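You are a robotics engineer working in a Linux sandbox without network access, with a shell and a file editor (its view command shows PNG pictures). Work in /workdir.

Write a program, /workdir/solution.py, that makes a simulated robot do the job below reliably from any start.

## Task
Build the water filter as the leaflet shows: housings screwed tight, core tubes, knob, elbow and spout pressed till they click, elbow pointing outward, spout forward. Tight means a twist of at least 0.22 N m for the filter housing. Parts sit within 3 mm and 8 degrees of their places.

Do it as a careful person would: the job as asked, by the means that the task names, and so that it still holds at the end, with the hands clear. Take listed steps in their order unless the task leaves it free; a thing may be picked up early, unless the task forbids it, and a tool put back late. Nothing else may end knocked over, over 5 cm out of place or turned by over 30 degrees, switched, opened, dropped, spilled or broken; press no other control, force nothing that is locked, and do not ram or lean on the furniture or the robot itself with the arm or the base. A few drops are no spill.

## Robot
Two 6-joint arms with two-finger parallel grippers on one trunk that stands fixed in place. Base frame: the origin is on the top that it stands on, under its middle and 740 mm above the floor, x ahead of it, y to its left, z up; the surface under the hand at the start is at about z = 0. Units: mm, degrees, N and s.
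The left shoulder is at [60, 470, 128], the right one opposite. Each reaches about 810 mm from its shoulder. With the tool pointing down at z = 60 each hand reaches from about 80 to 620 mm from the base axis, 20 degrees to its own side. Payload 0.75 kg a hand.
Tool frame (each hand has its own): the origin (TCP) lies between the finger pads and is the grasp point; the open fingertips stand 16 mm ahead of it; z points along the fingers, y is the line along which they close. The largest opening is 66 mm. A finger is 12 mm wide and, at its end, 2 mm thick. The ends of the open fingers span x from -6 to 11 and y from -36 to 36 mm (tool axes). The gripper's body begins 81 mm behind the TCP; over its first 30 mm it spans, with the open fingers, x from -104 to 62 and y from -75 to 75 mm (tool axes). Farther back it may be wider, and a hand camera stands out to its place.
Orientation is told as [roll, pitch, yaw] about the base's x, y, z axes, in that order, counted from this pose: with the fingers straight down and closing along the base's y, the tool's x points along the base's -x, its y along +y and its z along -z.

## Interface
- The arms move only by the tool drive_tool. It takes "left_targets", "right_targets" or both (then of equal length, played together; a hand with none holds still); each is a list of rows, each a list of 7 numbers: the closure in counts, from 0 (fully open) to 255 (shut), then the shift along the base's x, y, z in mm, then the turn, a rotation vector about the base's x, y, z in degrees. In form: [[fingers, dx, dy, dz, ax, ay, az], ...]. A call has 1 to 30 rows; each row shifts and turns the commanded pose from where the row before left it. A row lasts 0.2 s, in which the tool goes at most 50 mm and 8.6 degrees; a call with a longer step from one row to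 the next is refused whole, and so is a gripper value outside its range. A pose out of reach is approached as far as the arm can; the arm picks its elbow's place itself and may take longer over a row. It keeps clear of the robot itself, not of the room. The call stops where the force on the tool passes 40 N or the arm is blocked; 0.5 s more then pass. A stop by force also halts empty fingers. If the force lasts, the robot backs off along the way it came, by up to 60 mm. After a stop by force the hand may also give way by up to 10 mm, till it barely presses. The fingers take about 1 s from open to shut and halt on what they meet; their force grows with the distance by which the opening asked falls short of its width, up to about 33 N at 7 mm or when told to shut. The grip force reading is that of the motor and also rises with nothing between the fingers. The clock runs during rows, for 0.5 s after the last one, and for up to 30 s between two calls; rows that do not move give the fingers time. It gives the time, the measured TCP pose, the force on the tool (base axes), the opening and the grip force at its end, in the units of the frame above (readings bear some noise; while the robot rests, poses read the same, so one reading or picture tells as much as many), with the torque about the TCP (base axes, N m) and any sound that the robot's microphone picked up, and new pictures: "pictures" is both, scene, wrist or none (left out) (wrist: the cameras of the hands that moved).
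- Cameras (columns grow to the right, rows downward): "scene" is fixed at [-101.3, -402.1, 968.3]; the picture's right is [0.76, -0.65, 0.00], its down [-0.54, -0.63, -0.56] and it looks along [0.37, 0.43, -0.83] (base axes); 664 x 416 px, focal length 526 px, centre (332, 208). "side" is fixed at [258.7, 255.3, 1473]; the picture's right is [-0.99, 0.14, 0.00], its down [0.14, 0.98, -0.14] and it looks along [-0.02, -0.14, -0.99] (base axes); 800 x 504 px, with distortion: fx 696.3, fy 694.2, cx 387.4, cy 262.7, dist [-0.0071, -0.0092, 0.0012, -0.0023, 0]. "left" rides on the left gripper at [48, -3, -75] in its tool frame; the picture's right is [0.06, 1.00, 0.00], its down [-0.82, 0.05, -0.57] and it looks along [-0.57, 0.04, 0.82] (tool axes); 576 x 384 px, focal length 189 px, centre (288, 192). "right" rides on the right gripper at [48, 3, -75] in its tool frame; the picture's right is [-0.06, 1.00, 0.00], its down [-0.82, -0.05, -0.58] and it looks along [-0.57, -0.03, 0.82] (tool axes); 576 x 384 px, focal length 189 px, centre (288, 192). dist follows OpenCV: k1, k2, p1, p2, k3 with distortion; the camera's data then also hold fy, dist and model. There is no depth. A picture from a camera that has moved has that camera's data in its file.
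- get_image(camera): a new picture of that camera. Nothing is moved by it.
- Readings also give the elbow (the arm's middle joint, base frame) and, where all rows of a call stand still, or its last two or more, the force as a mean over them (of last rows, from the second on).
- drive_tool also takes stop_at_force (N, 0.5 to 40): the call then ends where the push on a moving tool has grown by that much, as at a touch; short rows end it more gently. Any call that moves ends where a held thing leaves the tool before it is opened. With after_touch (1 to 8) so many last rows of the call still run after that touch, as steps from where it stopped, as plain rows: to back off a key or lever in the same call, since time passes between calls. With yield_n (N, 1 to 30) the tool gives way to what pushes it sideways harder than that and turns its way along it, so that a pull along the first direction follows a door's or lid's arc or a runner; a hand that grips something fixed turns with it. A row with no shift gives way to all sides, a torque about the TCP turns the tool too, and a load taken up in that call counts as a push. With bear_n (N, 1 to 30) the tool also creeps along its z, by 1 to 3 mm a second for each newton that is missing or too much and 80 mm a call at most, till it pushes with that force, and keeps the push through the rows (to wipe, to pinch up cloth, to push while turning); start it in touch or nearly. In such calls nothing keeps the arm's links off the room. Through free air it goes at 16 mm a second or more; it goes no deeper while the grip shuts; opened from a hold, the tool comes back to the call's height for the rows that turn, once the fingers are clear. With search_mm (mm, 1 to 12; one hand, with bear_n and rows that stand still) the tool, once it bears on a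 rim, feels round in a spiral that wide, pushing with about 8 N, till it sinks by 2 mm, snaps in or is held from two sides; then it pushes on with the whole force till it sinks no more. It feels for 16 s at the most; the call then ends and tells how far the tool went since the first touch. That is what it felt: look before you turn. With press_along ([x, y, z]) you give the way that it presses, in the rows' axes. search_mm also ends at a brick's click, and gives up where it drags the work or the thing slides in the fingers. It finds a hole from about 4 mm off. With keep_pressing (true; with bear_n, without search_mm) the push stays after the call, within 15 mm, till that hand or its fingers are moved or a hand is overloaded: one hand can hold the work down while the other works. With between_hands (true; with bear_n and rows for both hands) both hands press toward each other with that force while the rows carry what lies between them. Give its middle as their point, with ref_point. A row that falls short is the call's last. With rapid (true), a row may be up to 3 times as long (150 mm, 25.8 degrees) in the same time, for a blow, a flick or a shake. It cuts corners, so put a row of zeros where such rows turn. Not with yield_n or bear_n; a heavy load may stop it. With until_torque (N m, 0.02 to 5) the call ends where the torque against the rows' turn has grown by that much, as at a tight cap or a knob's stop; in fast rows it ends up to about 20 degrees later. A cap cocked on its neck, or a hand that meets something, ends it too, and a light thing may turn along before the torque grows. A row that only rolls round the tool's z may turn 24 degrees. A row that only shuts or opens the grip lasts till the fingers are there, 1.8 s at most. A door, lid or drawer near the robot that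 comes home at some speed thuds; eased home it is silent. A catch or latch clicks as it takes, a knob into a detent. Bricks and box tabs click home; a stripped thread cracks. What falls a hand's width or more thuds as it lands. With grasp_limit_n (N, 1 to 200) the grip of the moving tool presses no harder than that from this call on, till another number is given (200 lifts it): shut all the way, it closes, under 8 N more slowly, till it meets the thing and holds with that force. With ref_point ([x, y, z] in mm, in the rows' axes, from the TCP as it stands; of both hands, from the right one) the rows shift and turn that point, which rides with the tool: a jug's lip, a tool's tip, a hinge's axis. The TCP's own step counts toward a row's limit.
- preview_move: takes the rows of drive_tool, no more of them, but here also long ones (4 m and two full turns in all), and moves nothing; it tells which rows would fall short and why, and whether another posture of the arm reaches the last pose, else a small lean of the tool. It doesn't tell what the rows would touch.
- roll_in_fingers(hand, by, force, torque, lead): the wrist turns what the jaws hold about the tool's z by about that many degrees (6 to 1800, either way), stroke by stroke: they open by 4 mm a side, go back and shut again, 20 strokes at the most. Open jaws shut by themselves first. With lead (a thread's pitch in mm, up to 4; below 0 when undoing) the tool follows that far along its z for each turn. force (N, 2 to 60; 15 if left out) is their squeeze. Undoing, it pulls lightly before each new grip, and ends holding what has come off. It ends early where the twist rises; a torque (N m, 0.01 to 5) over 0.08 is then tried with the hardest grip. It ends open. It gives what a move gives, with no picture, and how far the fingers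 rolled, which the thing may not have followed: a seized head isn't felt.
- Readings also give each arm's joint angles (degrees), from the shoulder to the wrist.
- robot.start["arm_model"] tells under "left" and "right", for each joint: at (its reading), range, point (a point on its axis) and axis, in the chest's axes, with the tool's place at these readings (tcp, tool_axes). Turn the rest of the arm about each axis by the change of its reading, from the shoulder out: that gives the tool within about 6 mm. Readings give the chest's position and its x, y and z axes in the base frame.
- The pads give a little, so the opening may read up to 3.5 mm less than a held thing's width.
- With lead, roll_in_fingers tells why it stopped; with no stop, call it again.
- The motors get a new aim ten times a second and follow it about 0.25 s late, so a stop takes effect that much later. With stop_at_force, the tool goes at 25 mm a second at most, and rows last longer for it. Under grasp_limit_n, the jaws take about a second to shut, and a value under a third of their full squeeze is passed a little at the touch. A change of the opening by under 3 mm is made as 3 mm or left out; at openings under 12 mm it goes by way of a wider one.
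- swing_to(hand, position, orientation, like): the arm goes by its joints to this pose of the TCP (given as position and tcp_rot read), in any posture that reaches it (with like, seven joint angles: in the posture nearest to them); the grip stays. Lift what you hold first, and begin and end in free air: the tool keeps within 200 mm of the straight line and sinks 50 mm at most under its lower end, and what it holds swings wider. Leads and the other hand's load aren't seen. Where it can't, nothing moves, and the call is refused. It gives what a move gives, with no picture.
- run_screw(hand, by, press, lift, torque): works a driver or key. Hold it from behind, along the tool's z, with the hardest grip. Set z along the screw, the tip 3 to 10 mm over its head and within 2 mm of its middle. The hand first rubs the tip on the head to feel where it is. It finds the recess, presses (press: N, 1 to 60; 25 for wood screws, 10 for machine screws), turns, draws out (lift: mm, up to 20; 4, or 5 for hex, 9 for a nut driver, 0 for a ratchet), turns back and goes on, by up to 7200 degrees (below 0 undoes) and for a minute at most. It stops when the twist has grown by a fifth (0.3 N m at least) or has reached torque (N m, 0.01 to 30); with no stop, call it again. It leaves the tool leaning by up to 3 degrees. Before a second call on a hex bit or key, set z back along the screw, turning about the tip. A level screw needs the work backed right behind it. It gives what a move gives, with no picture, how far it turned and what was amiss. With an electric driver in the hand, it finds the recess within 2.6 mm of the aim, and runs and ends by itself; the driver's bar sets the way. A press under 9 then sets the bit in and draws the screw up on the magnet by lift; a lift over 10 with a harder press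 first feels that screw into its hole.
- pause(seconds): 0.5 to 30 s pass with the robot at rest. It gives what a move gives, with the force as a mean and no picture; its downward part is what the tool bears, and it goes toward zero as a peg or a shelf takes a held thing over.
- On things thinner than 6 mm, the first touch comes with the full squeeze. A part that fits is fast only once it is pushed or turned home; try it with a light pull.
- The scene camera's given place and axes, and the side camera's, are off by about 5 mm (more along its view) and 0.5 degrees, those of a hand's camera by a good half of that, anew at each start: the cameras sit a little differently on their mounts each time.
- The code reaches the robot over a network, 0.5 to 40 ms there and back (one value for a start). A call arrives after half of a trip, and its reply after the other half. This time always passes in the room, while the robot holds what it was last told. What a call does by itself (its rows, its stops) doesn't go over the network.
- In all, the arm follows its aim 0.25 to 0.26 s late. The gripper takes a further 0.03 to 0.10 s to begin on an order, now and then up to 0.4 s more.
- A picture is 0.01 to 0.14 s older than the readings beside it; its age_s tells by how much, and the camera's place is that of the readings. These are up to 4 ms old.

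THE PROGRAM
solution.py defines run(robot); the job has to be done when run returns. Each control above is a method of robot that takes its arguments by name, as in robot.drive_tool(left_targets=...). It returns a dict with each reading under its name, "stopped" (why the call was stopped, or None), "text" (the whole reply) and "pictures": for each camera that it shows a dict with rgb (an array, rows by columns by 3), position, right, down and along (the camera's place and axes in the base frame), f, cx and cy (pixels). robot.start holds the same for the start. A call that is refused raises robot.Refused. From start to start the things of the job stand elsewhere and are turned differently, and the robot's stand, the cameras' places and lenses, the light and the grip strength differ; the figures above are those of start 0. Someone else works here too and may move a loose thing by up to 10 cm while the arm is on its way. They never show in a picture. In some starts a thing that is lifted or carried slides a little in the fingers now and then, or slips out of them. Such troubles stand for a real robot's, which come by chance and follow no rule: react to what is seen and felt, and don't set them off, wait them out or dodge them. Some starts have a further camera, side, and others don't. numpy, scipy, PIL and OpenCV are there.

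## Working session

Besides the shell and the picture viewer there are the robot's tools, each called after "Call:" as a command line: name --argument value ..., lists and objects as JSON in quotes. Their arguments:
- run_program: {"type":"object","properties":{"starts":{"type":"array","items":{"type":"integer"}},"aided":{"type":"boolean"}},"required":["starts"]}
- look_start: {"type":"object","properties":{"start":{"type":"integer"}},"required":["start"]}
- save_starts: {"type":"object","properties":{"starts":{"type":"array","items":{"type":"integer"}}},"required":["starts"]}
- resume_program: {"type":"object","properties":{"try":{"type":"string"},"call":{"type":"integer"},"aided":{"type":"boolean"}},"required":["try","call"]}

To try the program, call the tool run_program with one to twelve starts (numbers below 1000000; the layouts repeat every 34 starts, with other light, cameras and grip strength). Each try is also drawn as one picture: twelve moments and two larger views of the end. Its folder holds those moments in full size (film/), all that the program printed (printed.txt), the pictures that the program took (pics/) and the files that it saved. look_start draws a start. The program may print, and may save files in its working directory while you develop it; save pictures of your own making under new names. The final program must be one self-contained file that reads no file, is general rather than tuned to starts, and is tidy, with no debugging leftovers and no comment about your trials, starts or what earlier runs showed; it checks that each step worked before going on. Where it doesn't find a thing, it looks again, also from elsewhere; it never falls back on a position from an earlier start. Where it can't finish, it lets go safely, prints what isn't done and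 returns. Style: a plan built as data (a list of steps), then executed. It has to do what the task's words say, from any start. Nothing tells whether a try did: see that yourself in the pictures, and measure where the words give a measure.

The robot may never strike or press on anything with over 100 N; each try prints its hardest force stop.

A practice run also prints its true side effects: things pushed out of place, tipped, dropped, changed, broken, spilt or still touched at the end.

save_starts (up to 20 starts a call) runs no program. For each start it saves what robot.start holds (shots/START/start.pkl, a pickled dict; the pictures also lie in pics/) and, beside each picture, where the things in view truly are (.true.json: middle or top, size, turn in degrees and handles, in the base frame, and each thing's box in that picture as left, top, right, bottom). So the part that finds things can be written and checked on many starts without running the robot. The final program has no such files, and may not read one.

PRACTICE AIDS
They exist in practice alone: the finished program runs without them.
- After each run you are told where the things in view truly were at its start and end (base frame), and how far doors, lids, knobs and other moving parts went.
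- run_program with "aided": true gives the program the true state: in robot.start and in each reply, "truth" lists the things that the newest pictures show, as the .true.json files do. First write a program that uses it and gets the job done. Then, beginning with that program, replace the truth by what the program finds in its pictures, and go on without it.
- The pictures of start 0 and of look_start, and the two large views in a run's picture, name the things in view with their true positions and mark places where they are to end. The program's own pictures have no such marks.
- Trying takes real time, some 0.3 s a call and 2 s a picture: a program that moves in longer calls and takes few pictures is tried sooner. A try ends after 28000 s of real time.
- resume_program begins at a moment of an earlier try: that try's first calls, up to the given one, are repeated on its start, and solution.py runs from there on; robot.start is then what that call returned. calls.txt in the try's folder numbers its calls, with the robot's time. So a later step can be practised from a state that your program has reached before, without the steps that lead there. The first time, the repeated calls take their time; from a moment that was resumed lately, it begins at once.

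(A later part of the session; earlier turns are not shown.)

```bash
cd /workdir && cat src/plan.py src/view.py
```

```text
# ---------------------------------------------------------------- choosing grasps and ways

TURNS = np.array([spun(a) for a in range(0, 360, 15)])
FAR, MARGIN, FOREARM, LONGEST = 25.0, 20.0, 43.0, 599.0


def robot_fixtures(arms):
    """The parts of the robot that stand on the table: its mast and the arms' feet."""
    mast = [Tube(50, 0, 36, GREY), Tube(42, 36, 110, BLACK), rod((0, 0, 90), (-180, 0, 640), 26, BLACK)]
    feet = [Tube(108, 0, 16, BLACK), Tube(60, 16, 160, BLACK), Box((-200, -48, 0), (0, 48, 58), BLACK)]
    return [Body("mast", mast, np.eye(4))] + [Body("foot", feet, at(*arm.kin.shoulder[:2])) for arm in arms]


def placed(poses, spheres):
    """The middles of a set of spheres, for each of many poses."""
    return spheres[:, :3] @ poses[:, :3, :3].transpose(0, 2, 1) + poses[:, None, :3, 3]


def clearances(bodies, poses, spheres, arm=None):
    """For each pose of a set of spheres, and of the forearm of an arm that has its tool there, the least distance
    (up to FAR) from the table and from each body. What is only vaguely known never counts as touched."""
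    points, sizes = placed(poses, spheres), spheres[:, 3]
    if arm:
        elbow, wrist = arm.kin.elbow(arm.kin.inverse(poses)), poses[:, :3, 3] - poses[:, :3, 2] * arm.kin.hand
        points = np.hstack([points, elbow[:, None] + np.linspace(0, 0.9, 10)[:, None] * (wrist - elbow)[:, None]])
        sizes = np.r_[sizes, np.full(10, FOREARM)]
    flat, radii = points.reshape(-1, 3), np.tile(sizes, len(poses))
    least = [np.minimum((points[..., 2] - sizes).min(1), FAR)]
    for body in bodies:
        away = flat - apply(body.T, body.centre)
        near = np.flatnonzero(np.einsum("ij,ij->i", away, away) < (body.reach + radii + FAR) ** 2)
        if len(near):
            gaps = np.full(len(flat), FAR)
            gaps[near] = np.minimum(body.gap(flat[near], FAR + radii[near]) - radii[near], FAR)
            least.append(np.maximum(gaps.reshape(len(poses), -1).min(1), -np.inf if isinstance(body, Body) else 1.0))
    return np.array(least).T


def shoulder_room(arm, poses):
    """About how far the hand is from the space round its shoulder that the robot keeps free."""
    return np.linalg.norm(poses[..., :3, 3] - 70 * poses[..., :3, 2] - np.r_[arm.kin.shoulder[:2], 60], axis=-1) - 180


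def self_clearance(arm, poses, q):
    """How far the hand stays from its own arm and shoulder."""
    spheres = hand_spheres(FULL_OPENING)[-20:-3]
    points, elbow = placed(poses, spheres), arm.kin.elbow(q)
    wrist = poses[:, :3, 3] - poses[:, :3, 2] * arm.kin.hand
    least = np.maximum(shoulder_room(arm, poses), 0.4 * shoulder_room(arm, poses) + 15)
    for a, b in ((elbow, 0.2 * elbow + 0.8 * wrist), (arm.kin.shoulder + 0 * elbow, elbow)):
        along, to = (b - a)[:, None], points - a[:, None]
        share = np.clip(np.sum(to * along, -1) / np.sum(along * along, -1), 0, 1)
        least = np.minimum(least, (np.linalg.norm(to - share[..., None] * along, axis=-1) - spheres[:, 3] - 30).min(1))
    return least


class Grasps:
    """All ways to hold a kind of part: tool poses in its frame, by class (grip and tilt) and by turn about its axis."""

    def __init__(self, kind, grips):
        self.classes = [(grip, tilt) for grip in grips for tilt in grip.tilts]
        self.tools = np.array([TURNS @ hand_pose((0, grip.aside, grip.height), 0, tilt) @ at(-PAD_X, 0, grip.depth - FINGERTIP)
                               for grip, tilt in self.classes])
        itself = Body(kind.name, kind.solids, at(0, 0, 1000))
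        self.cost = np.full(self.tools.shape[:2], np.inf)
        for row, (grip, _) in enumerate(self.classes):
            self.cost[row, clearances([itself], itself.T @ self.tools[row], hand_spheres(grip.width + 2)).min(1) > 0.3] = grip.cost


def approach_opening(grip):
    return min(grip.width + 16, FULL_OPENING)


def release_opening(grip):
    return min(grip.width + 10, FULL_OPENING)


def pose_costs(arm, tools, opening, rise, bodies, slack=0.0, slope=0.0):
    """What it costs an arm to stand at each tool pose and that much above it; infinite where it can't,
    even with its limits eased by slack (mm and degrees). The fingers have to close about level, or up to a slope."""
    raised = at(0, 0, rise) @ tools
    q, above = arm.kin.inverse(tools), arm.kin.inverse(raised)
    tilt = np.degrees(np.arccos(np.clip(-tools[:, 2, 2], -1, 1)))
    level = (tilt < 96 + slack) & (np.abs(tools[:, 2, 1]) < 0.13 + 0.03 * slack + slope)
    good = np.flatnonzero(arm.allows(q, slack) & arm.allows(above, 2 * slack) & level)
    cost = np.full(len(tools), np.inf)
    if len(good):
        q, above, tilt = q[good], above[good], tilt[good]
        gaps = clearances(bodies, tools[good], hand_spheres(opening), arm)
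        own = np.minimum(self_clearance(arm, tools[good], q), self_clearance(arm, raised[good], above))
        price = (tilt / 35) ** 2 + np.sum(2 * np.clip(1 - gaps[:, 1:] / 10, 0, 1) ** 2, axis=1)
        price += (np.maximum(46 - above[:, 2], 0) / 10) ** 2 + (np.maximum(30 - q[:, 4], 0) / 12) ** 2
        price += (np.maximum(tools[good, 2, :3] @ arm.mount[:3, 2] + 0.55, 0) / 0.4) ** 2
        price += (q[:, 3] / 70) ** 2 + 0.3 * (q[:, 5] / 120) ** 2 + 4 * np.clip(1 - own / 25, 0, 1) ** 2
        price += np.maximum(20 - shoulder_room(arm, tools[good]), 0) / 6
        for T in arm.shunned:
            alike = np.einsum("nij,ij->n", tools[good, :3, :3], T[:3, :3]) > 2.85
            price += 4 * (alike & (np.linalg.norm(tools[good, :3, 3] - T[:3, 3], axis=1) < 25))
        cost[good] = np.where((gaps.min(1) > 0.8 - slack) & (own > 3 - slack), price, np.inf)
    return cost


def grasp_costs(arm, kind, T, opening, rise, bodies):
    """The cost of each of a kind's grasps, with the part at T."""
    grasps, costs = kind.grasps, np.full(kind.grasps.cost.shape, np.inf)
    for grip in T[2, 2] < 0.6 and [grip for grip in kind.grips if grip.lying] or kind.grips:
        rows = [k for k, (other, _) in enumerate(grasps.classes) if other is grip]
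        usable = np.isfinite(grasps.cost[rows])
        some = np.full(usable.shape, np.inf)
        slope = np.hypot(*T[:2, 2]) if T[2, 2] > 0.85 else 0.0
        some[usable] = pose_costs(arm, T @ grasps.tools[rows][usable], opening(grip), rise, bodies, slope=slope)
        costs[rows] = some
    return costs


@dataclass
class Transfer:
    """A way to take a part, and where to put it down first if it can't go straight to its place."""
    cost: float
    arm: Arm
    part: Part
    grasp: tuple
    stopover: np.ndarray


class Ways:
    """For each arm and grasp of a part: what it costs to take it, and to get it to its place from there on."""

    def __init__(self, arms, part, take, leave):
        self.arms, self.part, self.take = arms, part, take + part.kind.grasps.cost
        self.leave, self.over, self.stopovers = self.leaving(leave), np.zeros(leave.shape, int), [None]

    def leaving(self, costs):
        """A round part may be left with any turn."""
        return np.broadcast_to(costs.min(2, keepdims=True), costs.shape) if self.part.kind.round else costs

    def widen(self, stopovers):
        """Also allow for putting the part down at one of these poses and taking it anew."""
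        known = self.leave + self.part.kind.grasps.cost
        for T, costs in stopovers:
            onward = self.leaving(costs) + (costs + known).min() + 2
            self.over[onward < self.leave] = len(self.stopovers)
            self.leave = np.minimum(self.leave, onward)
            self.stopovers.append(T)

    def bar(self, transfer):
        self.take[(self.arms.index(transfer.arm), *transfer.grasp)] = np.inf

    def best(self):
        total = self.take + self.leave
        index = np.unravel_index(total.argmin(), total.shape)
        return Transfer(total[index], self.arms[index[0]], self.part, index[1:], self.stopovers[self.over[index]])


def part_spheres(part):
    """Spheres that cover a part, in its own frame."""
    spheres = []
    for solid in part.solids:
        size = min(solid.radius, 9.0)
        for z in np.linspace(solid.z0, solid.z1, int((solid.z1 - solid.z0) / 14) + 2):
            ring = TURNS[::3, :3, 0] * (solid.radius - 0.5 * size) + z * EZ if solid.radius > 9 else [z * EZ]
            spheres += [(*p, 0.7 * size) for p in apply(solid.frame, ring)]
    return np.array(spheres)


def lowest(part, T):
    """The height of a part's lowest point at a pose."""
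    return min(apply(T @ solid.frame, solid.outline(np.zeros(3), 4.0)[0])[:, 2].min() for solid in part.solids)


def lifted(arm, q, level):
    """The joint pose with the tool raised to a level: drawn in if the arm is too short, and leant if the wrist can't bend so far."""
    T = arm.kin.forward(q)
    if T[2, 3] >= level:
        return q
    T[2, 3] = level
    wrist = apply(T, (0, 0, -arm.kin.hand)) - arm.kin.shoulder
    T[:2, 3] += min(np.sqrt(max(LONGEST ** 2 - wrist[2] ** 2, 0)) - np.hypot(*wrist[:2]), 0) * unit(wrist[:2])
    return arm.within(arm.kin.inverse(T))


def between(arm, a, b, step=38.0):
    """Joint poses from a to b, at most a row apart."""
    shares = np.linspace(0, 1, 9)
    poses = [arm.kin.forward(a + (b - a) * s) for s in shares]
    steps = np.array([difference(B, A) for A, B in zip(poses, poses[1:])])
    count = int(8 * max(np.linalg.norm(steps[:, :3], axis=1).max() / step, np.linalg.norm(steps[:, 3:], axis=1).max() / 7.6)) + 1
    return [a + (b - a) * k / count for k in range(1, count + 1)]


def arch(arm, start, end, level, detour, steps):
    """Joint poses straight up from start to a level, across by way of a detour's poses, and straight down to end."""
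    def climb(q, step):
        low = arm.kin.forward(q)[2, 3]
        return [q] + [lifted(arm, q, z) for z in np.linspace(low, level, int(np.ceil(max(level - low, 0) / step)) + 1)[1:]]

    up, down = climb(start, steps[0]), climb(end, steps[2])[::-1]
    corners = [up[-1], *detour, down[0]]
    return np.array(up + [q for a, b in zip(corners, corners[1:]) for q in between(arm, a, b, steps[1])] + down[1:])


def crowding(arm, path, bodies, spheres):
    """How much a way through joint poses lacks of its margin to things; near its ends less is asked."""
    poses = np.array([arm.kin.forward(q) for q in path])
    gaps = np.c_[clearances(bodies, poses, spheres, arm), self_clearance(arm, poses, path)]
    away = np.linalg.norm(poses[:, None, :3, 3] - poses[[0, -1], :3, 3], axis=2)
    wanted = np.minimum((gaps[[0, -1]] + 0.25 * np.maximum(away[..., None] - 20, 0) - 2).min(1), MARGIN)
    return np.sum(np.maximum(wanted - gaps, 0) ** 2 * (1 + 9 * (gaps < 3)))


def route(arm, goal, bodies):
    """A way to a tool pose: up as far as is needed, across (by a detour, if need be), and down."""
    start, end = arm.q, arm.kin.inverse(goal)
    spheres = hand_spheres(max(arm.width, FULL_OPENING * (1 - arm.closure / 255)))
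    if arm.part:
        held = part_spheres(arm.part)
        spheres = np.vstack([spheres, np.c_[apply(arm.carried, held[:, :3]), held[:, 3]]])
    if np.linalg.norm(goal[:2, 3] - arm.T[:2, 3]) > 120:
        bodies = bodies + [Body("loose things", [Box((-900, -900, 0), (900, 900, 60), GREY)], np.eye(4))]
    levels, chance, options = np.arange(min(arm.T[2, 3], goal[2, 3], 400), 420, 20), np.random.default_rng(0), []
    for attempt, level in enumerate([*levels, *chance.choice(levels, 60)]):
        detour, price = [], 0.05 * level
        if attempt >= len(levels):
            halfway = (lifted(arm, start, level) + lifted(arm, end, level)) / 2
            detour = [arm.within(halfway + chance.normal((0, -10, 0, 0, 0, 0), (15, 12, 20, 25, 20, 30)))]
            price = 60 + 0.3 * arm.kin.forward(detour[0])[2, 3]
        options.append((crowding(arm, arch(arm, start, end, level, detour, (18, 18, 18)), bodies, spheres), price, level, detour))
        if min(option[0] for option in options) <= (300 if attempt + 1 >= len(levels) else 0):
            break
    lack, _, level, detour = min(options, key=lambda option: option[0] + option[1])
    if lack > 30 or detour: trace("route", round(lack), len(options), round(level), len(detour))  # dbg
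    return list(arch(arm, start, end, level, detour, (30, 38, 25))[1:])


def backed_off(tool, part, clear):
    """A tool pose drawn back and up until its fingers are clear of a part by so much."""
    poses = np.array([at(*unit(EZ - tool[:3, 2]) * way) @ tool for way in range(6, 160, 2)])
    return poses[np.argmax(clearances([part], poses, hand_spheres(0)).min(1) >= clear)]


# ---------------------------------------------------------------- pictures and edge fitting

def camera_pose(picture):
    axes = np.array([picture["right"], picture["down"], picture["along"]], float).T
    return pose(Rotation.from_matrix(axes).as_matrix(), picture["position"])


class View:
    """A picture without distortion, scaled so that the table is (1, 1, 1), with its camera's pose T."""

    def __init__(self, picture, T=None, white=(1.0, 1.0, 1.0)):
        self.f, self.middle = float(picture["f"]), np.array([picture["cx"], picture["cy"]], float) - 0.5
        self.T = camera_pose(picture) if T is None else T
        rgb = np.ascontiguousarray(picture["rgb"])
        if picture.get("dist") is not None:
            lens = np.array([[self.f, 0, self.middle[0]], [0, picture.get("fy", self.f), self.middle[1]], [0, 0, 1]])
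            square = lens.copy()
            square[1, 1] = self.f
            rgb = cv2.undistort(rgb, lens, np.array(picture["dist"], float), None, square)
        self.white = np.array(white, np.float32)
        self.image = cv2.GaussianBlur(rgb.astype(np.float32), (0, 0), 0.6) / self.white
        self.usable = np.zeros(rgb.shape[:2], np.uint8)
        self.usable[2:-2, 2:-2] = 1

    @property
    def eye(self):
        return self.T[:3, 3]

    def balance(self, white):
        self.image, self.white = self.image * (self.white / white).astype(np.float32), np.array(white, np.float32)

    def blurred(self, pixels):
        other = copy.copy(self)
        other.image = cv2.GaussianBlur(self.image, (0, 0), pixels)
        return other

    def textured(self):
        """The picture with a fourth channel, which is 1 where it is smooth and 0.7 where it is not."""
        grey = self.image.mean(-1)
        broad = cv2.GaussianBlur(grey, (0, 0), 2.5)
        detail = np.abs(cv2.GaussianBlur(grey, (0, 0), 0.7) - broad) / np.maximum(broad, 0.5)
        return np.dstack([self.image, 1 - np.minimum(6 * cv2.GaussianBlur(detail, (0, 0), 1.5), 0.3)])

    def pixels(self, local):
        return self.middle + self.f * local[..., :2] / np.maximum(local[..., 2:], 1.0)

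    def project(self, points):
        return self.pixels((np.asarray(points, float) - self.eye) @ self.T[:3, :3])

    def rays(self, pixels):
        d = np.c_[(pixels - self.middle) / self.f, np.ones(len(pixels))] @ self.T[:3, :3].T
        return d / np.linalg.norm(d, axis=1, keepdims=True)

    def on_plane(self, pixels, z):
        d = self.rays(np.atleast_2d(np.asarray(pixels, float)))
        return self.eye + d * ((z - self.eye[2]) / np.minimum(d[:, 2:], -1e-3))

    def sees(self, pixels):
        h, w = self.usable.shape
        u, v = np.rint(np.clip(pixels[..., 0], 0, w - 1)), np.rint(np.clip(pixels[..., 1], 0, h - 1))
        return self.usable[v.astype(int), u.astype(int)] > 0

    def colours(self, pixels):
        flat = np.clip(pixels.reshape(-1, 2), -5, 5000).astype(np.float32)
        grid = np.zeros((-(-max(len(flat), 1) // 1024) * 1024, 2), np.float32)
        grid[:len(flat)] = flat
        out = cv2.remap(self.image, grid.reshape(-1, 1024, 2), None, cv2.INTER_LINEAR, borderMode=cv2.BORDER_REPLICATE)
        return out.reshape(-1, 3)[:len(flat)].reshape(*pixels.shape[:-1], 3)


def peaks(profiles, shifts, preference=1.0):
    """Place and height of the best peak of each column; the rows are half a pixel apart."""
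    inner = profiles[1:-1]
    worth = np.minimum(inner, 2.0) * ((inner >= profiles[:-2]) & (inner > profiles[2:])) * preference
    row, column = worth.argmax(0) + 1, np.arange(profiles.shape[1])
    a, b, c = (profiles[row + k, column] for k in (-1, 0, 1))
    return shifts[row] + 0.25 * np.clip((a - c) / np.minimum(a - 2 * b + c, -1e-6), -1, 1), b * (worth.max(0) > 0)


class Edges:
    """The edges of one body that a view should show, with the change of colour expected across each."""

    def __init__(self, view, body, others=(), spacing=2.5, stride=1.0):
        self.view, self.body, self.stride = view, body, stride
        points, ways, owner = body.outline(view.eye, spacing / view.f)
        world = apply(body.T, points)
        pixels = view.project(world)
        along = view.project(world + 0.2 * ways @ body.T[:3, :3].T) - pixels
        keep = view.sees(pixels) & ((world - view.eye) @ view.T[:3, 2] > 15) & (np.abs(along).sum(1) > 1e-4)
        points, owner, world, pixels, along = points[keep], owner[keep], world[keep], pixels[keep], along[keep]
        normal = np.c_[-along[:, 1], along[:, 0]] / np.linalg.norm(along, axis=1, keepdims=True)
        n, scene = len(points), [body, *others]
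        offsets = np.array([-0.1, 0.1, -1.3, 1.3])[:, None, None]
        depth, colour, who = cast(scene, view.eye, view.rays((pixels + offsets * normal).reshape(-1, 2)))
        depth, colour, who = depth.reshape(4, n), np.minimum(colour, 255 / view.white).reshape(4, n, 3), who.reshape(4, n)
        far = np.linalg.norm(world - view.eye, axis=1)
        radius = np.array([getattr(s, "radius", 0.0) for s in body.solids])[owner]
        slack = 1.0 + 0.004 * far + 1.3 * np.sqrt(0.2 * radius * far / view.f)
        mine = ((np.abs(depth[:2] - far) < slack) & (who[:2] == 0)).any(0) & (depth[:2].min(0) > far - slack)
        fine, change = colour[1] - colour[0], colour[3] - colour[2]
        size = np.linalg.norm(change, axis=1)
        plain = (size > 0.17) & (np.sum(fine * change, axis=1) > 0.4 * size ** 2)
        rim = (who[0] != who[1]) | (np.abs(depth[0] - depth[1]) > 2 * slack + 2)
        shiny = np.array([is_shiny(solid) for solid in body.solids])[owner]
        vague = rim & (shiny | ((size < 0.4) & (np.ptp(change, axis=1) < 0.12) & (colour[2].min(1) > 0.6)))
        size[vague], change[vague] = 0.25, 0.25 / np.sqrt(3)
        normal[vague & (depth[1] < depth[0])] *= -1
        keep = mine & (vague | (plain & ~shiny)) & (rim | np.array([solid.creases for solid in body.solids])[owner])
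        self.points, self.normal, self.owner, self.size = points[keep], normal[keep], owner[keep], size[keep]
        self.change, self.unknown = change[keep] / size[keep, None], vague[keep]
        self.found, self.weight = pixels[keep], np.zeros(keep.sum())

    def __len__(self):
        return len(self.points)

    def strength(self, pixels):
        """How well the picture shows the expected step at these pixels (edges on the last axis but one)."""
        beyond = self.view.colours(pixels + self.stride * self.normal)
        step = beyond - self.view.colours(pixels - self.stride * self.normal)
        signed = np.sum(step * self.change, axis=-1)
        signed -= 0.5 * np.linalg.norm(step - signed[..., None] * self.change, axis=-1)
        if self.unknown.any():
            some = self.unknown
            outside = pixels[..., some, None, :] + self.normal[some, None] * (self.stride + np.array([[1.2], [2.6]]))
            rough = np.linalg.norm(self.view.colours(outside) - beyond[..., some, None, :], axis=-1).max(-1)
            signed[..., some] = np.linalg.norm(step[..., some, :], axis=-1) - 0.02 - rough
        return signed / (0.1 + 0.3 * self.size) * self.view.sees(pixels)

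    def support(self, poses):
        """Share of the edges that the picture shows, for each of several poses of the body."""
        if not len(self):
            return np.zeros(len(poses))
        poses = inv(self.view.T) @ np.asarray(poses)
        local = self.points @ poses[:, :3, :3].transpose(0, 2, 1) + poses[:, None, :3, 3]
        return np.clip(self.strength(self.view.pixels(local)), -0.3, 1).mean(1)

    def match(self, T, width):
        """Look across each edge for its place in the picture, with the body at T."""
        if not len(self):
            return
        pixels = self.view.project(apply(T, self.points))
        shifts = np.arange(-width - 0.5, width + 0.75, 0.5)
        profile = self.strength(pixels + shifts[:, None, None] * self.normal)
        shift, height = peaks(profile, shifts, np.exp(-0.5 * (shifts[1:-1, None] / width) ** 2))
        self.found, self.weight = pixels + shift[:, None] * self.normal, np.clip((height - 0.15) / 0.6, 0, 1)

    def misses(self, T, camera=None):
        """Pixel distance of each matched edge from the model's, with the body at T."""
        relative = inv(self.view.T if camera is None else camera) @ T
        return np.sum((self.view.pixels(apply(relative, self.points)) - self.found) * self.normal, axis=1)

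    def agreement(self, T, slack):
        return float(np.sum(np.minimum(2 * self.weight, 1) * (np.abs(self.misses(T)) < slack)))


def solve(misses, weights, x, prior, scale, rounds=3):
    """Robust Gauss-Newton: make misses(x) small, with x known to within prior of zero."""
    x, known = np.array(x, float), np.diag(1.0 / np.asarray(prior, float) ** 2)
    steps = np.diag(np.minimum(np.asarray(prior, float), 1.0) * 1e-3)
    r = misses(x)
    J = np.array([(misses(x + s) - r) / s.sum() for s in steps]).T
    for _ in range(rounds):
        w = weights / (1 + (r / scale) ** 2) ** 2
        information = (J.T * w) @ J + known
        change = -np.linalg.solve(information, J.T @ (w * r) + known @ x)
        x, r = x + change, r + J @ change
    return x, information


def fit(views, body, others, prior, begin=None, widths=(4, 2.5, 1.5, 1.5), place=None, slack=1.0):
    """Refine a body's pose on the edges in the views. Returns the pose, and the count of edges that agree and in all."""
    place = place or (lambda x: nudged(body.T, x, body.centre))
    x = np.zeros(len(prior)) if begin is None else begin
    for turn_index, width in enumerate(widths):
        if turn_index != len(widths) - 1:
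            sets = [e for e in (Edges(v, body.moved(place(x)), others) for v in views) if len(e)]
        if not sets:
            return body.T, 0.0, 0
        for edges in sets:
            edges.match(place(x), width)
        x, _ = solve(lambda y: np.concatenate([e.misses(place(y)) for e in sets]),
                     np.concatenate([e.weight for e in sets]), x, prior, 0.6 * width, 4)
    return place(x), sum(e.agreement(place(x), slack) for e in sets), sum(len(e) for e in sets)
```

```bash
cd /workdir && cat tr.sh t32.py sh.py; ls runs/019*; for d in runs/019*/ ; do echo == $d; grep -h "TROUBLE" $d/trace.txt | cut -c1-170; done
```

```text
#!/bin/bash
# tr.sh run [from] [to] [width]
grep -v -E "sighting|calibrated|discover|mount|\] turn |\] rack " runs/$1/trace.txt | awk -v a=${2:-0} -v b=${3:-99999} -F'[][]' '$2>=a && $2<=b' | sed -E 's/  +/ /g; s/\[ /[/g' | cut -c1-${4:-330}
"""t32.py run a b : calls"""
import pickle,sys,glob,numpy as np
L=pickle.load(open(sorted(glob.glob(f'runs/{sys.argv[1]}*'))[0]+'/log.pkl','rb'))
for i in range(int(sys.argv[2]),int(sys.argv[3])+1):
    n,k,r,t=L[i];h='left' if 'left_targets' in k or k.get('hand')=='left' else 'right'
    print(i,n[:5],h[0],len(k.get(h+'_targets',[])),r.get('t'),r.get(h+'_position'),r.get(h+'_tcp_rot'),r.get(h+'_width'),r.get(h+'_contact_force'),r.get(h+'_joint angles'),r.get('stopped') or '')
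"""python sh.py run call,call,... [cols] [scale] [crop]"""
exec(open('lab.py').read())
R=Replay(rundir(sys.argv[1]));calls=[int(c) for c in sys.argv[2].split(',')]
F=[(i,f) for c in calls for (i,cam),f in R.files.items() if i==c]
crop=eval(sys.argv[5]) if len(sys.argv)>5 else None
ims=[cv2.imread(f) for i,f in F];ims=[np.clip(im*(150/np.percentile(im,70)),0,255).astype('uint8') for im in ims]
mont(ims,labels=[str(i) for i,f in F],cols=int(sys.argv[3]) if len(sys.argv)>3 else 4,scale=float(sys.argv[4]) if len(sys.argv)>4 else 1,gain=1,crop=crop)
runs/019_start0:
calls.txt
film
film.png
log.pkl
pics
printed.txt
snaps.pkl
solution.py
trace.txt

runs/019_start1:
calls.txt
film
film.png
log.pkl
pics
printed.txt
snaps.pkl
solution.py
trace.txt

runs/019_start11:
calls.txt
film
film.png
log.pkl
pics
printed.txt
snaps.pkl
solution.py
trace.txt

runs/019_start18:
calls.txt
film
film.png
log.pkl
pics
printed.txt
snaps.pkl
solution.py
trace.txt

runs/019_start23:
calls.txt
film
film.png
log.pkl
pics
printed.txt
snaps.pkl
solution.py
trace.txt

runs/019_start27:
calls.txt
film
film.png
log.pkl
pics
printed.txt
snaps.pkl
solution.py
trace.txt

runs/019_start3:
calls.txt
film
film.png
log.pkl
pics
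printed.txt
snaps.pkl
solution.py
trace.txt

runs/019_start33:
calls.txt
film
film.png
log.pkl
pics
printed.txt
snaps.pkl
solution.py
trace.txt

runs/019_start4:
calls.txt
film
film.png
log.pkl
pics
printed.txt
snaps.pkl
solution.py
trace.txt

runs/019_start5:
calls.txt
film
film.png
log.pkl
pics
printed.txt
snaps.pkl
solution.py
trace.txt

runs/019_start8:
calls.txt
film
film.png
log.pkl
pics
printed.txt
snaps.pkl
solution.py
trace.txt

runs/019_start9:
calls.txt
film
film.png
log.pkl
pics
printed.txt
snaps.pkl
solution.py
trace.txt
== runs/019_start0/
[345] TROUBLE sediment housing stopped in row 6 (right hand): the held thing left the tool; the commanded pose is now the measured one
[551] TROUBLE mineral housing stopped in row 6 (right hand): the held thing left the tool; the commanded pose is now the measured one
[576] TROUBLE mineral housing stopped in row 6 (right hand): the held thing left the tool; the commanded pose is now the measured one
[717] TROUBLE check valve something keeps the fingers from the valve
== runs/019_start1/
== runs/019_start11/
[704] TROUBLE spout there is no way to bring the spout to its place
[736] TROUBLE spout the fingers missed the spout
[739] TROUBLE spout there is no way to bring the spout to its place
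== runs/019_start18/
[214] TROUBLE mineral cartridge stopped in row 10 (right hand): the held thing left the tool; the commanded pose is now the measured one
[585] TROUBLE mineral housing stopped in row 2 (right hand): the force on the tool passed its limit at 40 N (the readings are from after the stop); the commanded pose is 
[676] TROUBLE knob the base was not where it had been
[786] TROUBLE spout the spout does not go on straight
== runs/019_start23/
[88] TROUBLE carbon seal ring the ring does not go home
[133] TROUBLE carbon seal ring no hand can press the ring
[137] TROUBLE carbon seal ring no hand can press the ring
[141] TROUBLE carbon seal ring no hand can press the ring
[145] TROUBLE carbon seal ring no hand can press the ring
[149] TROUBLE carbon seal ring no hand can press the ring
[153] TROUBLE carbon seal ring no hand can press the ring
[156] TROUBLE mineral seal ring there is no way to bring the ring to its place
[171] TROUBLE mineral seal ring no ring is to be seen
[186] TROUBLE mineral seal ring no ring is to be seen
[201] TROUBLE mineral seal ring no ring is to be seen
[216] TROUBLE mineral seal ring no ring is to be seen
[231] TROUBLE mineral seal ring no ring is to be seen
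[246] TROUBLE mineral seal ring no ring is to be seen
[838] TROUBLE spout the base was not where it had been
[845] TROUBLE spout the base was not where it had been
[852] TROUBLE spout the base was not where it had been
== runs/019_start27/
[474] TROUBLE carbon housing stopped in row 1 (left hand): the force on the tool passed its limit at 40 N (the readings are from after the stop); the commanded pose is no
[639] TROUBLE knob the knob does not go on straight
[666] TROUBLE knob the knob does not go on straight
[685] TROUBLE knob the knob does not go on straight
[688] TROUBLE knob the knob sits badly in the fingers
[709] TROUBLE knob the knob does not go on straight
[713] TROUBLE knob the knob sits badly in the fingers
[716] TROUBLE knob the knob sits badly in the fingers
[719] TROUBLE elbow the knob sits badly in the fingers
[722] TROUBLE elbow the knob sits badly in the fingers
[725] TROUBLE elbow the knob sits badly in the fingers
[728] TROUBLE elbow the knob sits badly in the fingers
[731] TROUBLE elbow the knob sits badly in the fingers
[734] TROUBLE elbow the knob sits badly in the fingers
[737] TROUBLE elbow the knob sits badly in the fingers
[739] TROUBLE spout the knob sits badly in the fingers
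[741] TROUBLE spout the knob sits badly in the fingers
[743] TROUBLE spout the knob sits badly in the fingers
[745] TROUBLE spout the knob sits badly in the fingers
[747] TROUBLE spout the knob sits badly in the fingers
[749] TROUBLE spout the knob sits badly in the fingers
[751] TROUBLE spout the knob sits badly in the fingers
== runs/019_start3/
[474] TROUBLE mineral housing stopped in row 14 (right hand): the held thing left the tool; the commanded pose is now the measured one
[708] TROUBLE spout stopped in row 6 (left hand): the held thing left the tool; the commanded pose is now the measured one
[715] TROUBLE spout there is no way to bring the spout to its place
[761] TROUBLE spout stopped in row 6 (right hand): the held thing left the tool; the commanded pose is now the measured one
[814] TROUBLE spout the spout does not go on straight
[833] TROUBLE spout the spout does not go on straight
[872] TROUBLE spout there is no way to bring the spout to its place
[901] TROUBLE spout there is no way to bring the spout to its place
== runs/019_start33/
[171] TROUBLE carbon core tube the tube does not go on straight
[185] TROUBLE carbon core tube the tube does not go on straight
[205] TROUBLE carbon core tube the tube does not go on straight
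[247] TROUBLE mineral core tube there is no way to bring the tube to its place
[558] TROUBLE carbon housing stopped in row 6 (right hand): the held thing left the tool; the commanded pose is now the measured one
[697] TROUBLE mineral housing stopped in row 6 (right hand): the held thing left the tool; the commanded pose is now the measured one
== runs/019_start4/
[625] TROUBLE knob the knob does not go on straight
[629] TROUBLE knob the knob sits badly in the fingers
[632] TROUBLE knob the knob sits badly in the fingers
[635] TROUBLE knob the knob sits badly in the fingers
[638] TROUBLE knob the knob sits badly in the fingers
[641] TROUBLE knob the knob sits badly in the fingers
[644] TROUBLE knob the knob sits badly in the fingers
[647] TROUBLE elbow the knob sits badly in the fingers
[650] TROUBLE elbow the knob sits badly in the fingers
[653] TROUBLE elbow the knob sits badly in the fingers
[656] TROUBLE elbow the knob sits badly in the fingers
[659] TROUBLE elbow the knob sits badly in the fingers
[662] TROUBLE elbow the knob sits badly in the fingers
[694] TROUBLE spout there is no way to bring the spout to its place
[720] TROUBLE spout stopped in row 12 (left hand): the force on the tool passed its limit at 40 N (the readings are from after the stop); the commanded pose is now the me
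[724] TROUBLE spout stopped in row 4 (left hand): the force on the tool passed its limit at 40 N (the readings are from after the stop); the commanded pose is now the mea
[801] TROUBLE spout there is no way to bring the spout to its place
[867] TROUBLE spout there is no way to bring the spout to its place
[891] TROUBLE spout there is no way to bring the spout to its place
[955] TROUBLE spout there is no way to bring the spout to its place
== runs/019_start5/
== runs/019_start8/
[283] TROUBLE sediment housing a pose was out of reach
[373] TROUBLE carbon housing a pose was out of reach
[600] TROUBLE check valve stopped in row 12 (left hand): the force on the tool passed its limit at 40 N (the readings are from after the stop); the commanded pose is now 
[631] TROUBLE knob the knob does not go on straight
== runs/019_start9/
[631] TROUBLE knob the knob does not go on straight
[652] TROUBLE knob stopped in row 4 (right hand): the force on the tool passed its limit at 40 N (the readings are from after the stop); the commanded pose is now the mea
[669] TROUBLE knob stopped in row 3 (right hand): the force on the tool passed its limit at 40 N (the readings are from after the stop); the commanded pose is now the mea
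[672] TROUBLE knob the knob sits badly in the fingers
[686] TROUBLE knob stopped in row 4 (right hand): the force on the tool passed its limit at 40 N (the readings are from after the stop); the commanded pose is now the mea
[700] TROUBLE knob the knob does not go on straight
[703] TROUBLE knob the knob sits badly in the fingers
[706] TROUBLE elbow the knob sits badly in the fingers
[709] TROUBLE elbow the knob sits badly in the fingers
[712] TROUBLE elbow the knob sits badly in the fingers
[715] TROUBLE elbow the knob sits badly in the fingers
[718] TROUBLE elbow the knob sits badly in the fingers
[721] TROUBLE elbow the knob sits badly in the fingers
```

```bash
cd /workdir && cat lab.py src/dev.py t43.py
```

```text
"""offline: exec(open('lab.py').read())"""
import build,sys,os,json,glob
exec(compile(build.source(),'built','exec'))
open('built','w').write(build.source())
exec(open('src/dv.py').read())
from truth import things
def shot(s): return pickle.load(open(f'shots/{s}/start.pkl','rb'))
def rundir(r):
    if isinstance(r,int): r=f'{r:03d}'
    g=sorted(glob.glob(f'runs/{r}*')); return g[0]
class Done(BaseException): pass
class Replay:
    class Refused(Exception): pass
    def __init__(s,d,upto=10**9):
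        s.d=d;s.L=pickle.load(open(d+'/log.pkl','rb'));s.i=0;s.upto=upto;s.files={}
        F={}
        for f in sorted(glob.glob(d+'/pics/*.png'),key=lambda f:int(os.path.basename(f).split('_')[0])): F.setdefault(os.path.basename(f)[:-4].split('_')[1],[]).append(f)
        for i,(n,k,r,t) in enumerate(s.L):
            for c in (r.get('pictures') or {}): s.files[i,c]=F[c].pop(0)
        s.start=s.get(0)
    def get(s,i):
        r=dict(s.L[i][2])
        if r.get('pictures'): r['pictures']={c:{**p,'rgb':cv2.imread(s.files[i,c])[:,:,::-1]} for c,p in r['pictures'].items()}
        return r
    def __getattr__(s,n):
        def g(**k):
            s.i+=1;_T['n']=s.i
            if s.i>=len(s.L) or s.i>s.upto: raise Done()
            if s.L[s.i][0]!=n: print('DIVERGED',s.i,n,s.L[s.i][0]); raise Done()
            if 'refused' in s.L[s.i][2]: raise s.Refused(s.L[s.i][2]['refused'])
            return s.get(s.i)
        return g
def rgb8(im,gain=150): return np.clip(np.nan_to_num(im[:,:,::-1])*gain,0,255).astype('uint8')
def zoom(v,p,r_mm,bodies=(),others=(),size=260,gain=140):
    p=np.array(p,float);uv=v.project(p);r=v.f/max(apply(inv(v.T),p)[2],20)*r_mm;k=size/2/r
    im=np.clip(cv2.warpAffine(v.image[:,:,::-1]*(0.6+.4*v.usable[...,None]).astype('f4'),np.array([[k,0,size/2-uv[0]*k],[0,k,size/2-uv[1]*k]]),(size,size),flags=cv2.INTER_CUBIC)*gain,0,255).astype('uint8')
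    for b in bodies:
        e=Edges(v,b,[o for o in list(bodies)+list(others) if o is not b])
        if not len(e): continue
        e.match(b.T,1.5);ok=(e.weight>.2)&(abs(e.misses(b.T))<1.2)
        for q,o in zip((v.project(apply(b.T,e.points))-uv)*k+size/2,ok): cv2.circle(im,(int(q[0]*8),int(q[1]*8)),7,(0,255,0) if o else (0,0,255),-1,cv2.LINE_AA,3)
    return im
def jobfor(s):
    j=Job(Replay(rundir(SURV[s])));S=Surroundings.__new__(Surroundings);P,j.base.T,j.rack.T,j.leaflet.T,S.__dict__=pickle.load(open(f"v/found{s}.pkl","rb"));j.surroundings=[S,Body("b",[leaflet_back()],j.leaflet.T)];j.parts=[Part(KINDS[n],T) for n,T in P];return j
def surveyed(run):
    f=f'v/sv_{run}.pkl'
    j=Job(Replay(rundir(run)));V=j.survey()
    return j,V
SURV={0:'010_start0',6:'010_start6',10:'010_start10',13:'010_start13',18:'010_start18',23:'010_start23',27:'010_start27',30:'010_start30',2:'012_start2',9:'012_start9'}
def snaps(run): return pickle.load(open(rundir(run)+'/snaps.pkl','rb'))
_R={}
def restore(run,s):
    """job, arm, view at a snapshot"""
    if run not in _R: R=Replay(rundir(run));_R[run]=(R,Job(R))
    R,j=_R[run];j.white=s['white'];j.base.T,j.rack.T,j.leaflet.T=s['base'].copy(),s['rack'],s['leaflet']
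    j.parts=[Part(KINDS[n],T.copy()) for n,T,_ in s['parts']]
    for p,(_,_,seat) in zip(j.parts,s['parts']): p.seat=seat
    for a,o,m,r in zip(j.arms,s['offset'],s['mount'],s['reply']): a.offset,a.mount,a.reply,a.part=o,m,r,None
    arm=next(a for a in j.arms if a.hand==s['hand'])
    if s['held']: k,g,arm.pinch,arm.carried=s['held'];arm.part=j.parts[k];arm.grip=Grip(**{f:g[f] for f in g if f in Grip.__dataclass_fields__})
    n=max(i for i,c in R.files if c==arm.hand and i<=s['n']);arm.reply=R.get(n)
    return j,arm,j.view(arm.hand,arm.reply)


import pickle, time, traceback
np.set_printoptions(precision=2, suppress=True, linewidth=220)
_T = {'lines': [], 'n': 0, 't0': time.time(), 'echo': False, 'cpu': time.process_time()}
def trace(*a):
    s = f"[{_T['n']}] " + ' '.join(f'{x:.2f}' if isinstance(x, (float, np.floating)) else str(x) for x in a)
    _T['lines'].append(s)
    if _T['echo']: print(s)
_T['snaps'] = []
def keep(tag, j, arm, **k):
    _T['snaps'].append(dict(tag=tag, n=_T['n'], hand=arm.hand, offset=[a.offset.copy() for a in j.arms], mount=[a.mount.copy() for a in j.arms], white=dict(j.white),
          reply=[{k: v for k, v in a.reply.items() if k not in ('pictures', 'text')} for a in j.arms], base=j.base.T.copy(), rack=j.rack.T.copy(), leaflet=j.leaflet.T.copy(),
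          parts=[(p.name, p.T.copy(), p.seat) for p in j.parts], held=None if arm.part is None else (j.parts.index(arm.part), arm.grip.__dict__, arm.pinch, arm.carried), **k))
def _skipping(job, to_do):
    step = to_do[0]
    trace("STEP", step.what)
    try: job.perform(step)
    except Failure as trouble:
        print("NOT DONE", step.what, trouble); trace("NOT DONE", step.what, trouble); job.leave(); _T['bad'] = _T.get('bad', 0) + 1
        if _T['bad'] > 2: to_do[1:] = []
    to_do.pop(0); return True
Job.skipping = _skipping
class Rec:
    def __init__(s, robot):
        s.robot = robot; s.start = robot.start; s.Refused = robot.Refused; s.log = [('start', {}, s.strip(robot.start), time.time())]
    def strip(s, r):
        r = dict(r)
        if r.get('pictures'): r['pictures'] = {c: {k: v for k, v in p.items() if k != 'rgb'} for c, p in r['pictures'].items()}
        return r
    def __getattr__(s, n):
        f = getattr(s.robot, n)
        def g(**k):
            _T['n'] += 1
            try: r = f(**k)
            except s.Refused as e:
                s.log.append((n, k, {'refused': str(e)}, time.time())); raise
            s.log.append((n, k, s.strip(r), time.time())); return r
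        return g
    def save(s):
        pickle.dump(s.log, open('log.pkl', 'wb')); pickle.dump(_T['snaps'], open('snaps.pkl', 'wb')); open('trace.txt', 'w').write('\n'.join(_T['lines']) + '\n')
_plain_run = globals().get('run')
def main(robot): _plain_run(robot)
def run(robot):
    rec = Rec(robot)
    try: main(rec)
    except Exception: print(traceback.format_exc()[-900:]); trace(traceback.format_exc())
    finally:
        print('calls', _T['n'], 'real', int(time.time() - _T['t0']), 'cpu', int(time.process_time() - _T['cpu'])); rec.save()
"""t43.py kind 'solids expr' ... : first held fit after gripping: firm score, free fit along the line of sight"""
exec(open('lab.py').read())
name=sys.argv[1];S=[]
for run in sorted(os.path.basename(r) for r in glob.glob('runs/01[89]_*')):
    tr=open(rundir(run)+'/trace.txt').read().split('\n');grip={int(l[1:l.index(']')])+1 for l in tr if '] gripped' in l}
    for s in snaps(run):
        if s['tag']=='held' and s['parts'][s['held'][0]][0]==name and s['n'] in grip: S.append((run,s))
for expr in sys.argv[2:] or ['KINDS[name].solids']:
    print(expr);rows=[]
    for run,s in S:
        j,arm,v=restore(run,s);p=arm.part;p.solids=eval(expr);c=arm.carried.copy()
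        los=unit(apply(c,p.centre)-arm.mount[:3,3]);side=np.cross(EY,los);best=None
        for d in (-3,0,3):
            T,a,n=fit([v],p.moved(arm.T@c),j.things(),np.array([1.5,.7,4,.4,.6]),begin=np.array([0,0,d,0,0.]),widths=(3,2,1.5,1.5),place=lambda x:arm.T@nudged(c,np.r_[x[0]*side+x[1]*EY+x[2]*los,x[3],x[4],0],arm.pinch))
            e=difference(inv(arm.T)@T,c,arm.pinch)
            if best is None or a/(n+20)>best[0]: best=(a/(n+20),e[:3]@side,e[:3]@los,n)
        j.see_held(arm,v);l=_T['lines'][-1];tilt=np.degrees(np.arctan2(c[0,2],-c[2,2]))
        rows.append(best)
        if len(sys.argv)<=3: print(run,s['n'],int(tilt),np.array(best),' '.join(l.split()[4:]))
        rows[-1]+=('SLID' in l,)
    R=np.array(rows,float);print('  mean',R.mean(0),'std',R.std(0))
```

```bash
cd /workdir && ./tr.sh 019_start27 466 480 200; python t32.py 019_start27 470 477; echo; ./tr.sh 019_start18 578 590 200;  python t32.py 019_start18 581 587
```

```text
[468] settle 0 [-0.14 1.93 -0.71 0.27 0.25 -0.14]
[469] settle 1 [0. 0.32 -0.82 -0.17 0.29 -0.25]
[472] roll 956.27 0.19 54.50 [-17.4, 21.4, 3.3]
[474] TOLD stopped in row 1 (left hand): the force on the tool passed its limit at 40 N (the readings are from after the stop); the commanded pose is now the measured one
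[474] TROUBLE carbon housing stopped in row 1 (left hand): the force on the tool passed its limit at 40 N (the readings are from after the stop); the commanded pose is now the measured one
[477] resync left [0.78 0.27 -10.06] [0.11 -0.25 1.19 -0.08 -0.61 0.5 ] [-0.09 -0.65 1.2 -0.14 -1.01 0.38]
[478] base 296 311 [1.37 0.68 0.01 0.17 -0.06 -0.47]
[478] FITTED carbon housing 0.64 [0.24 1.69 -2.31 -0.02 1.33 0.22] [0.64 0.64 0.57]
[478] screw left [np.float64(50.0), np.float64(50.0)] [-54.65 44.39 36.59 0. 99.02 -113.84]
[479] base 207 210 [-1.06 -0.34 -0.71 -0.54 -0.61 0.33]
470 drive l 2 893.9 [375.8, 38.6, 150.8] [4.4, 1.7, 59.7] 54.5 [-10.9, 17.0, -3.9] [52.6, 43.4, 0.0, 38.0, 3.4, 101.9, 112.8] 
471 drive l 4 895.2 [376.5, 38.9, 150.4] [4.4, 1.7, 59.8] 54.5 [-14.5, 21.1, 6.8] [52.5, 43.7, 0.0, 37.5, 3.3, 102.2, 112.8] 
472 drive l 30 901.7 [372.6, 36.4, 147.7] [-1.1, -5.4, -179.8] 54.5 [-17.4, 21.4, 3.3] [52.8, 44.4, 0.0, 36.9, 3.7, 102.8, -126.4] 
473 drive l 1 902.5 [373.3, 36.3, 147.6] [-1.1, -5.8, -179.8] 54.5 [-22.3, 30.7, -8.6] [52.7, 45.0, 0.0, 35.8, 4.0, 103.6, -126.4] 
474 drive l 2 903.0 [374.2, 36.1, 148.3] [-1.0, -5.6, -179.8] 66.1 [7.4, -9.4, 5.0] [52.7, 44.9, 0.0, 35.7, 3.9, 103.5, -126.4] stopped in row 1 (left hand): the force on the tool passed its limit at 40 N (the readings are from after the stop); the commanded pose is now the measured one
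475 drive l 1 904.3 [374.5, 36.0, 148.4] [-0.9, -5.6, 179.9] 65.8 [14.5, -17.6, 2.9] [52.7, 44.9, 0.0, 35.7, 3.9, 103.4, -126.7] 
476 drive l 5 905.8 [374.3, 36.0, 189.0] [0.3, -4.8, 178.7] 65.8 [-10.6, 14.0, -4.7] [52.6, 48.8, 0.0, 20.3, 4.2, 113.6, -127.1] 
477 swing l 0 906.6 [375.0, 36.2, 179.1] [-0.6, -5.3, 178.9] 65.8 [-1.6, 1.4, 3.3] [52.6, 48.8, 0.0, 22.3, 4.0, 112.6, -127.1] 

[578] roll 1036.45 0.33 51.90 [-16.4, -25.7, 11.1]
[579] roll 1039.85 0.27 51.90 [-9.6, -11.8, 19.1]
[580] roll 1043.55 0.24 51.90 [-11.2, -13.8, 18.5]
[581] roll 1046.96 0.27 51.80 [-5.9, -7.1, 23.6]
[582] roll 1050.50 0.22 51.80 [-6.8, -7.5, 21.9]
[583] roll 1053.90 0.19 51.80 [-9.8, -12.1, 18.9]
[584] roll 1057.49 0.17 51.80 [-20.9, -30.5, 7.7]
[585] TOLD stopped in row 2 (right hand): the force on the tool passed its limit at 40 N (the readings are from after the stop); the commanded pose is now the measured one
[585] TROUBLE mineral housing stopped in row 2 (right hand): the force on the tool passed its limit at 40 N (the readings are from after the stop); the commanded pose is now the measured one
[589] resync right [0.13 0.05 -7.5 ] [0.3 0.04 -0.58 -0.17 1.2 0.41] [-0.04 0.17 -1.16 0.03 0.89 0.37]
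[590] base 240 259 [-1.25 -0.55 0.57 -0.2 -0.1 0.29]
[590] FITTED mineral housing 0.75 [-0.35 -0.12 -4.53 -0.44 -1.55 -0.17] [0.75 0.75 0.75]
[590] screw right [np.float64(50.0), np.float64(0.35)] [58.37 35.37 52.81 0. 91.82 -121.21]
581 drive r 2 1145.1 [336.1, -37.0, 146.0] [-2.1, 3.6, 83.8] 51.8 [-5.9, -7.1, 23.6] [58.8, 35.3, 0.0, 53.3, -3.4, 93.8, -25.2] 
582 drive r 2 1146.1 [335.5, -36.6, 145.9] [-2.2, 3.5, 80.3] 51.8 [-6.8, -7.5, 21.9] [58.8, 35.3, 0.0, 53.4, -3.3, 93.8, -21.8] 
583 drive r 2 1147.0 [335.2, -36.5, 145.8] [-2.3, 3.3, 76.9] 51.8 [-9.8, -12.1, 18.9] [58.8, 35.3, 0.0, 53.4, -3.2, 93.8, -18.3] 
584 drive r 2 1147.9 [334.9, -36.5, 146.2] [-2.4, 3.1, 73.3] 51.8 [-20.9, -30.5, 7.7] [58.8, 35.3, 0.0, 53.4, -3.1, 93.8, -14.7] 
585 drive r 4 1148.7 [334.6, -36.3, 146.1] [-2.6, 3.3, 72.4] 51.9 [0.3, 1.3, -0.1] [58.9, 35.5, 0.0, 53.1, -3.3, 94.1, -13.8] stopped in row 2 (right hand): the force on the tool passed its limit at 40 N (the readings are from after the stop); the commanded pose is now the measured one
586 drive r 1 1149.4 [332.7, -35.8, 147.3] [-2.4, 3.6, 72.8] 51.8 [-15.5, -21.5, -24.3] [59.1, 35.5, 0.0, 52.8, -3.2, 94.6, -14.0] 
587 drive r 2 1150.5 [333.3, -35.7, 149.5] [-2.5, 3.3, 72.7] 61.8 [0.3, 0.9, -6.2] [59.1, 35.5, 0.0, 52.4, -3.3, 94.8, -13.9] 
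```

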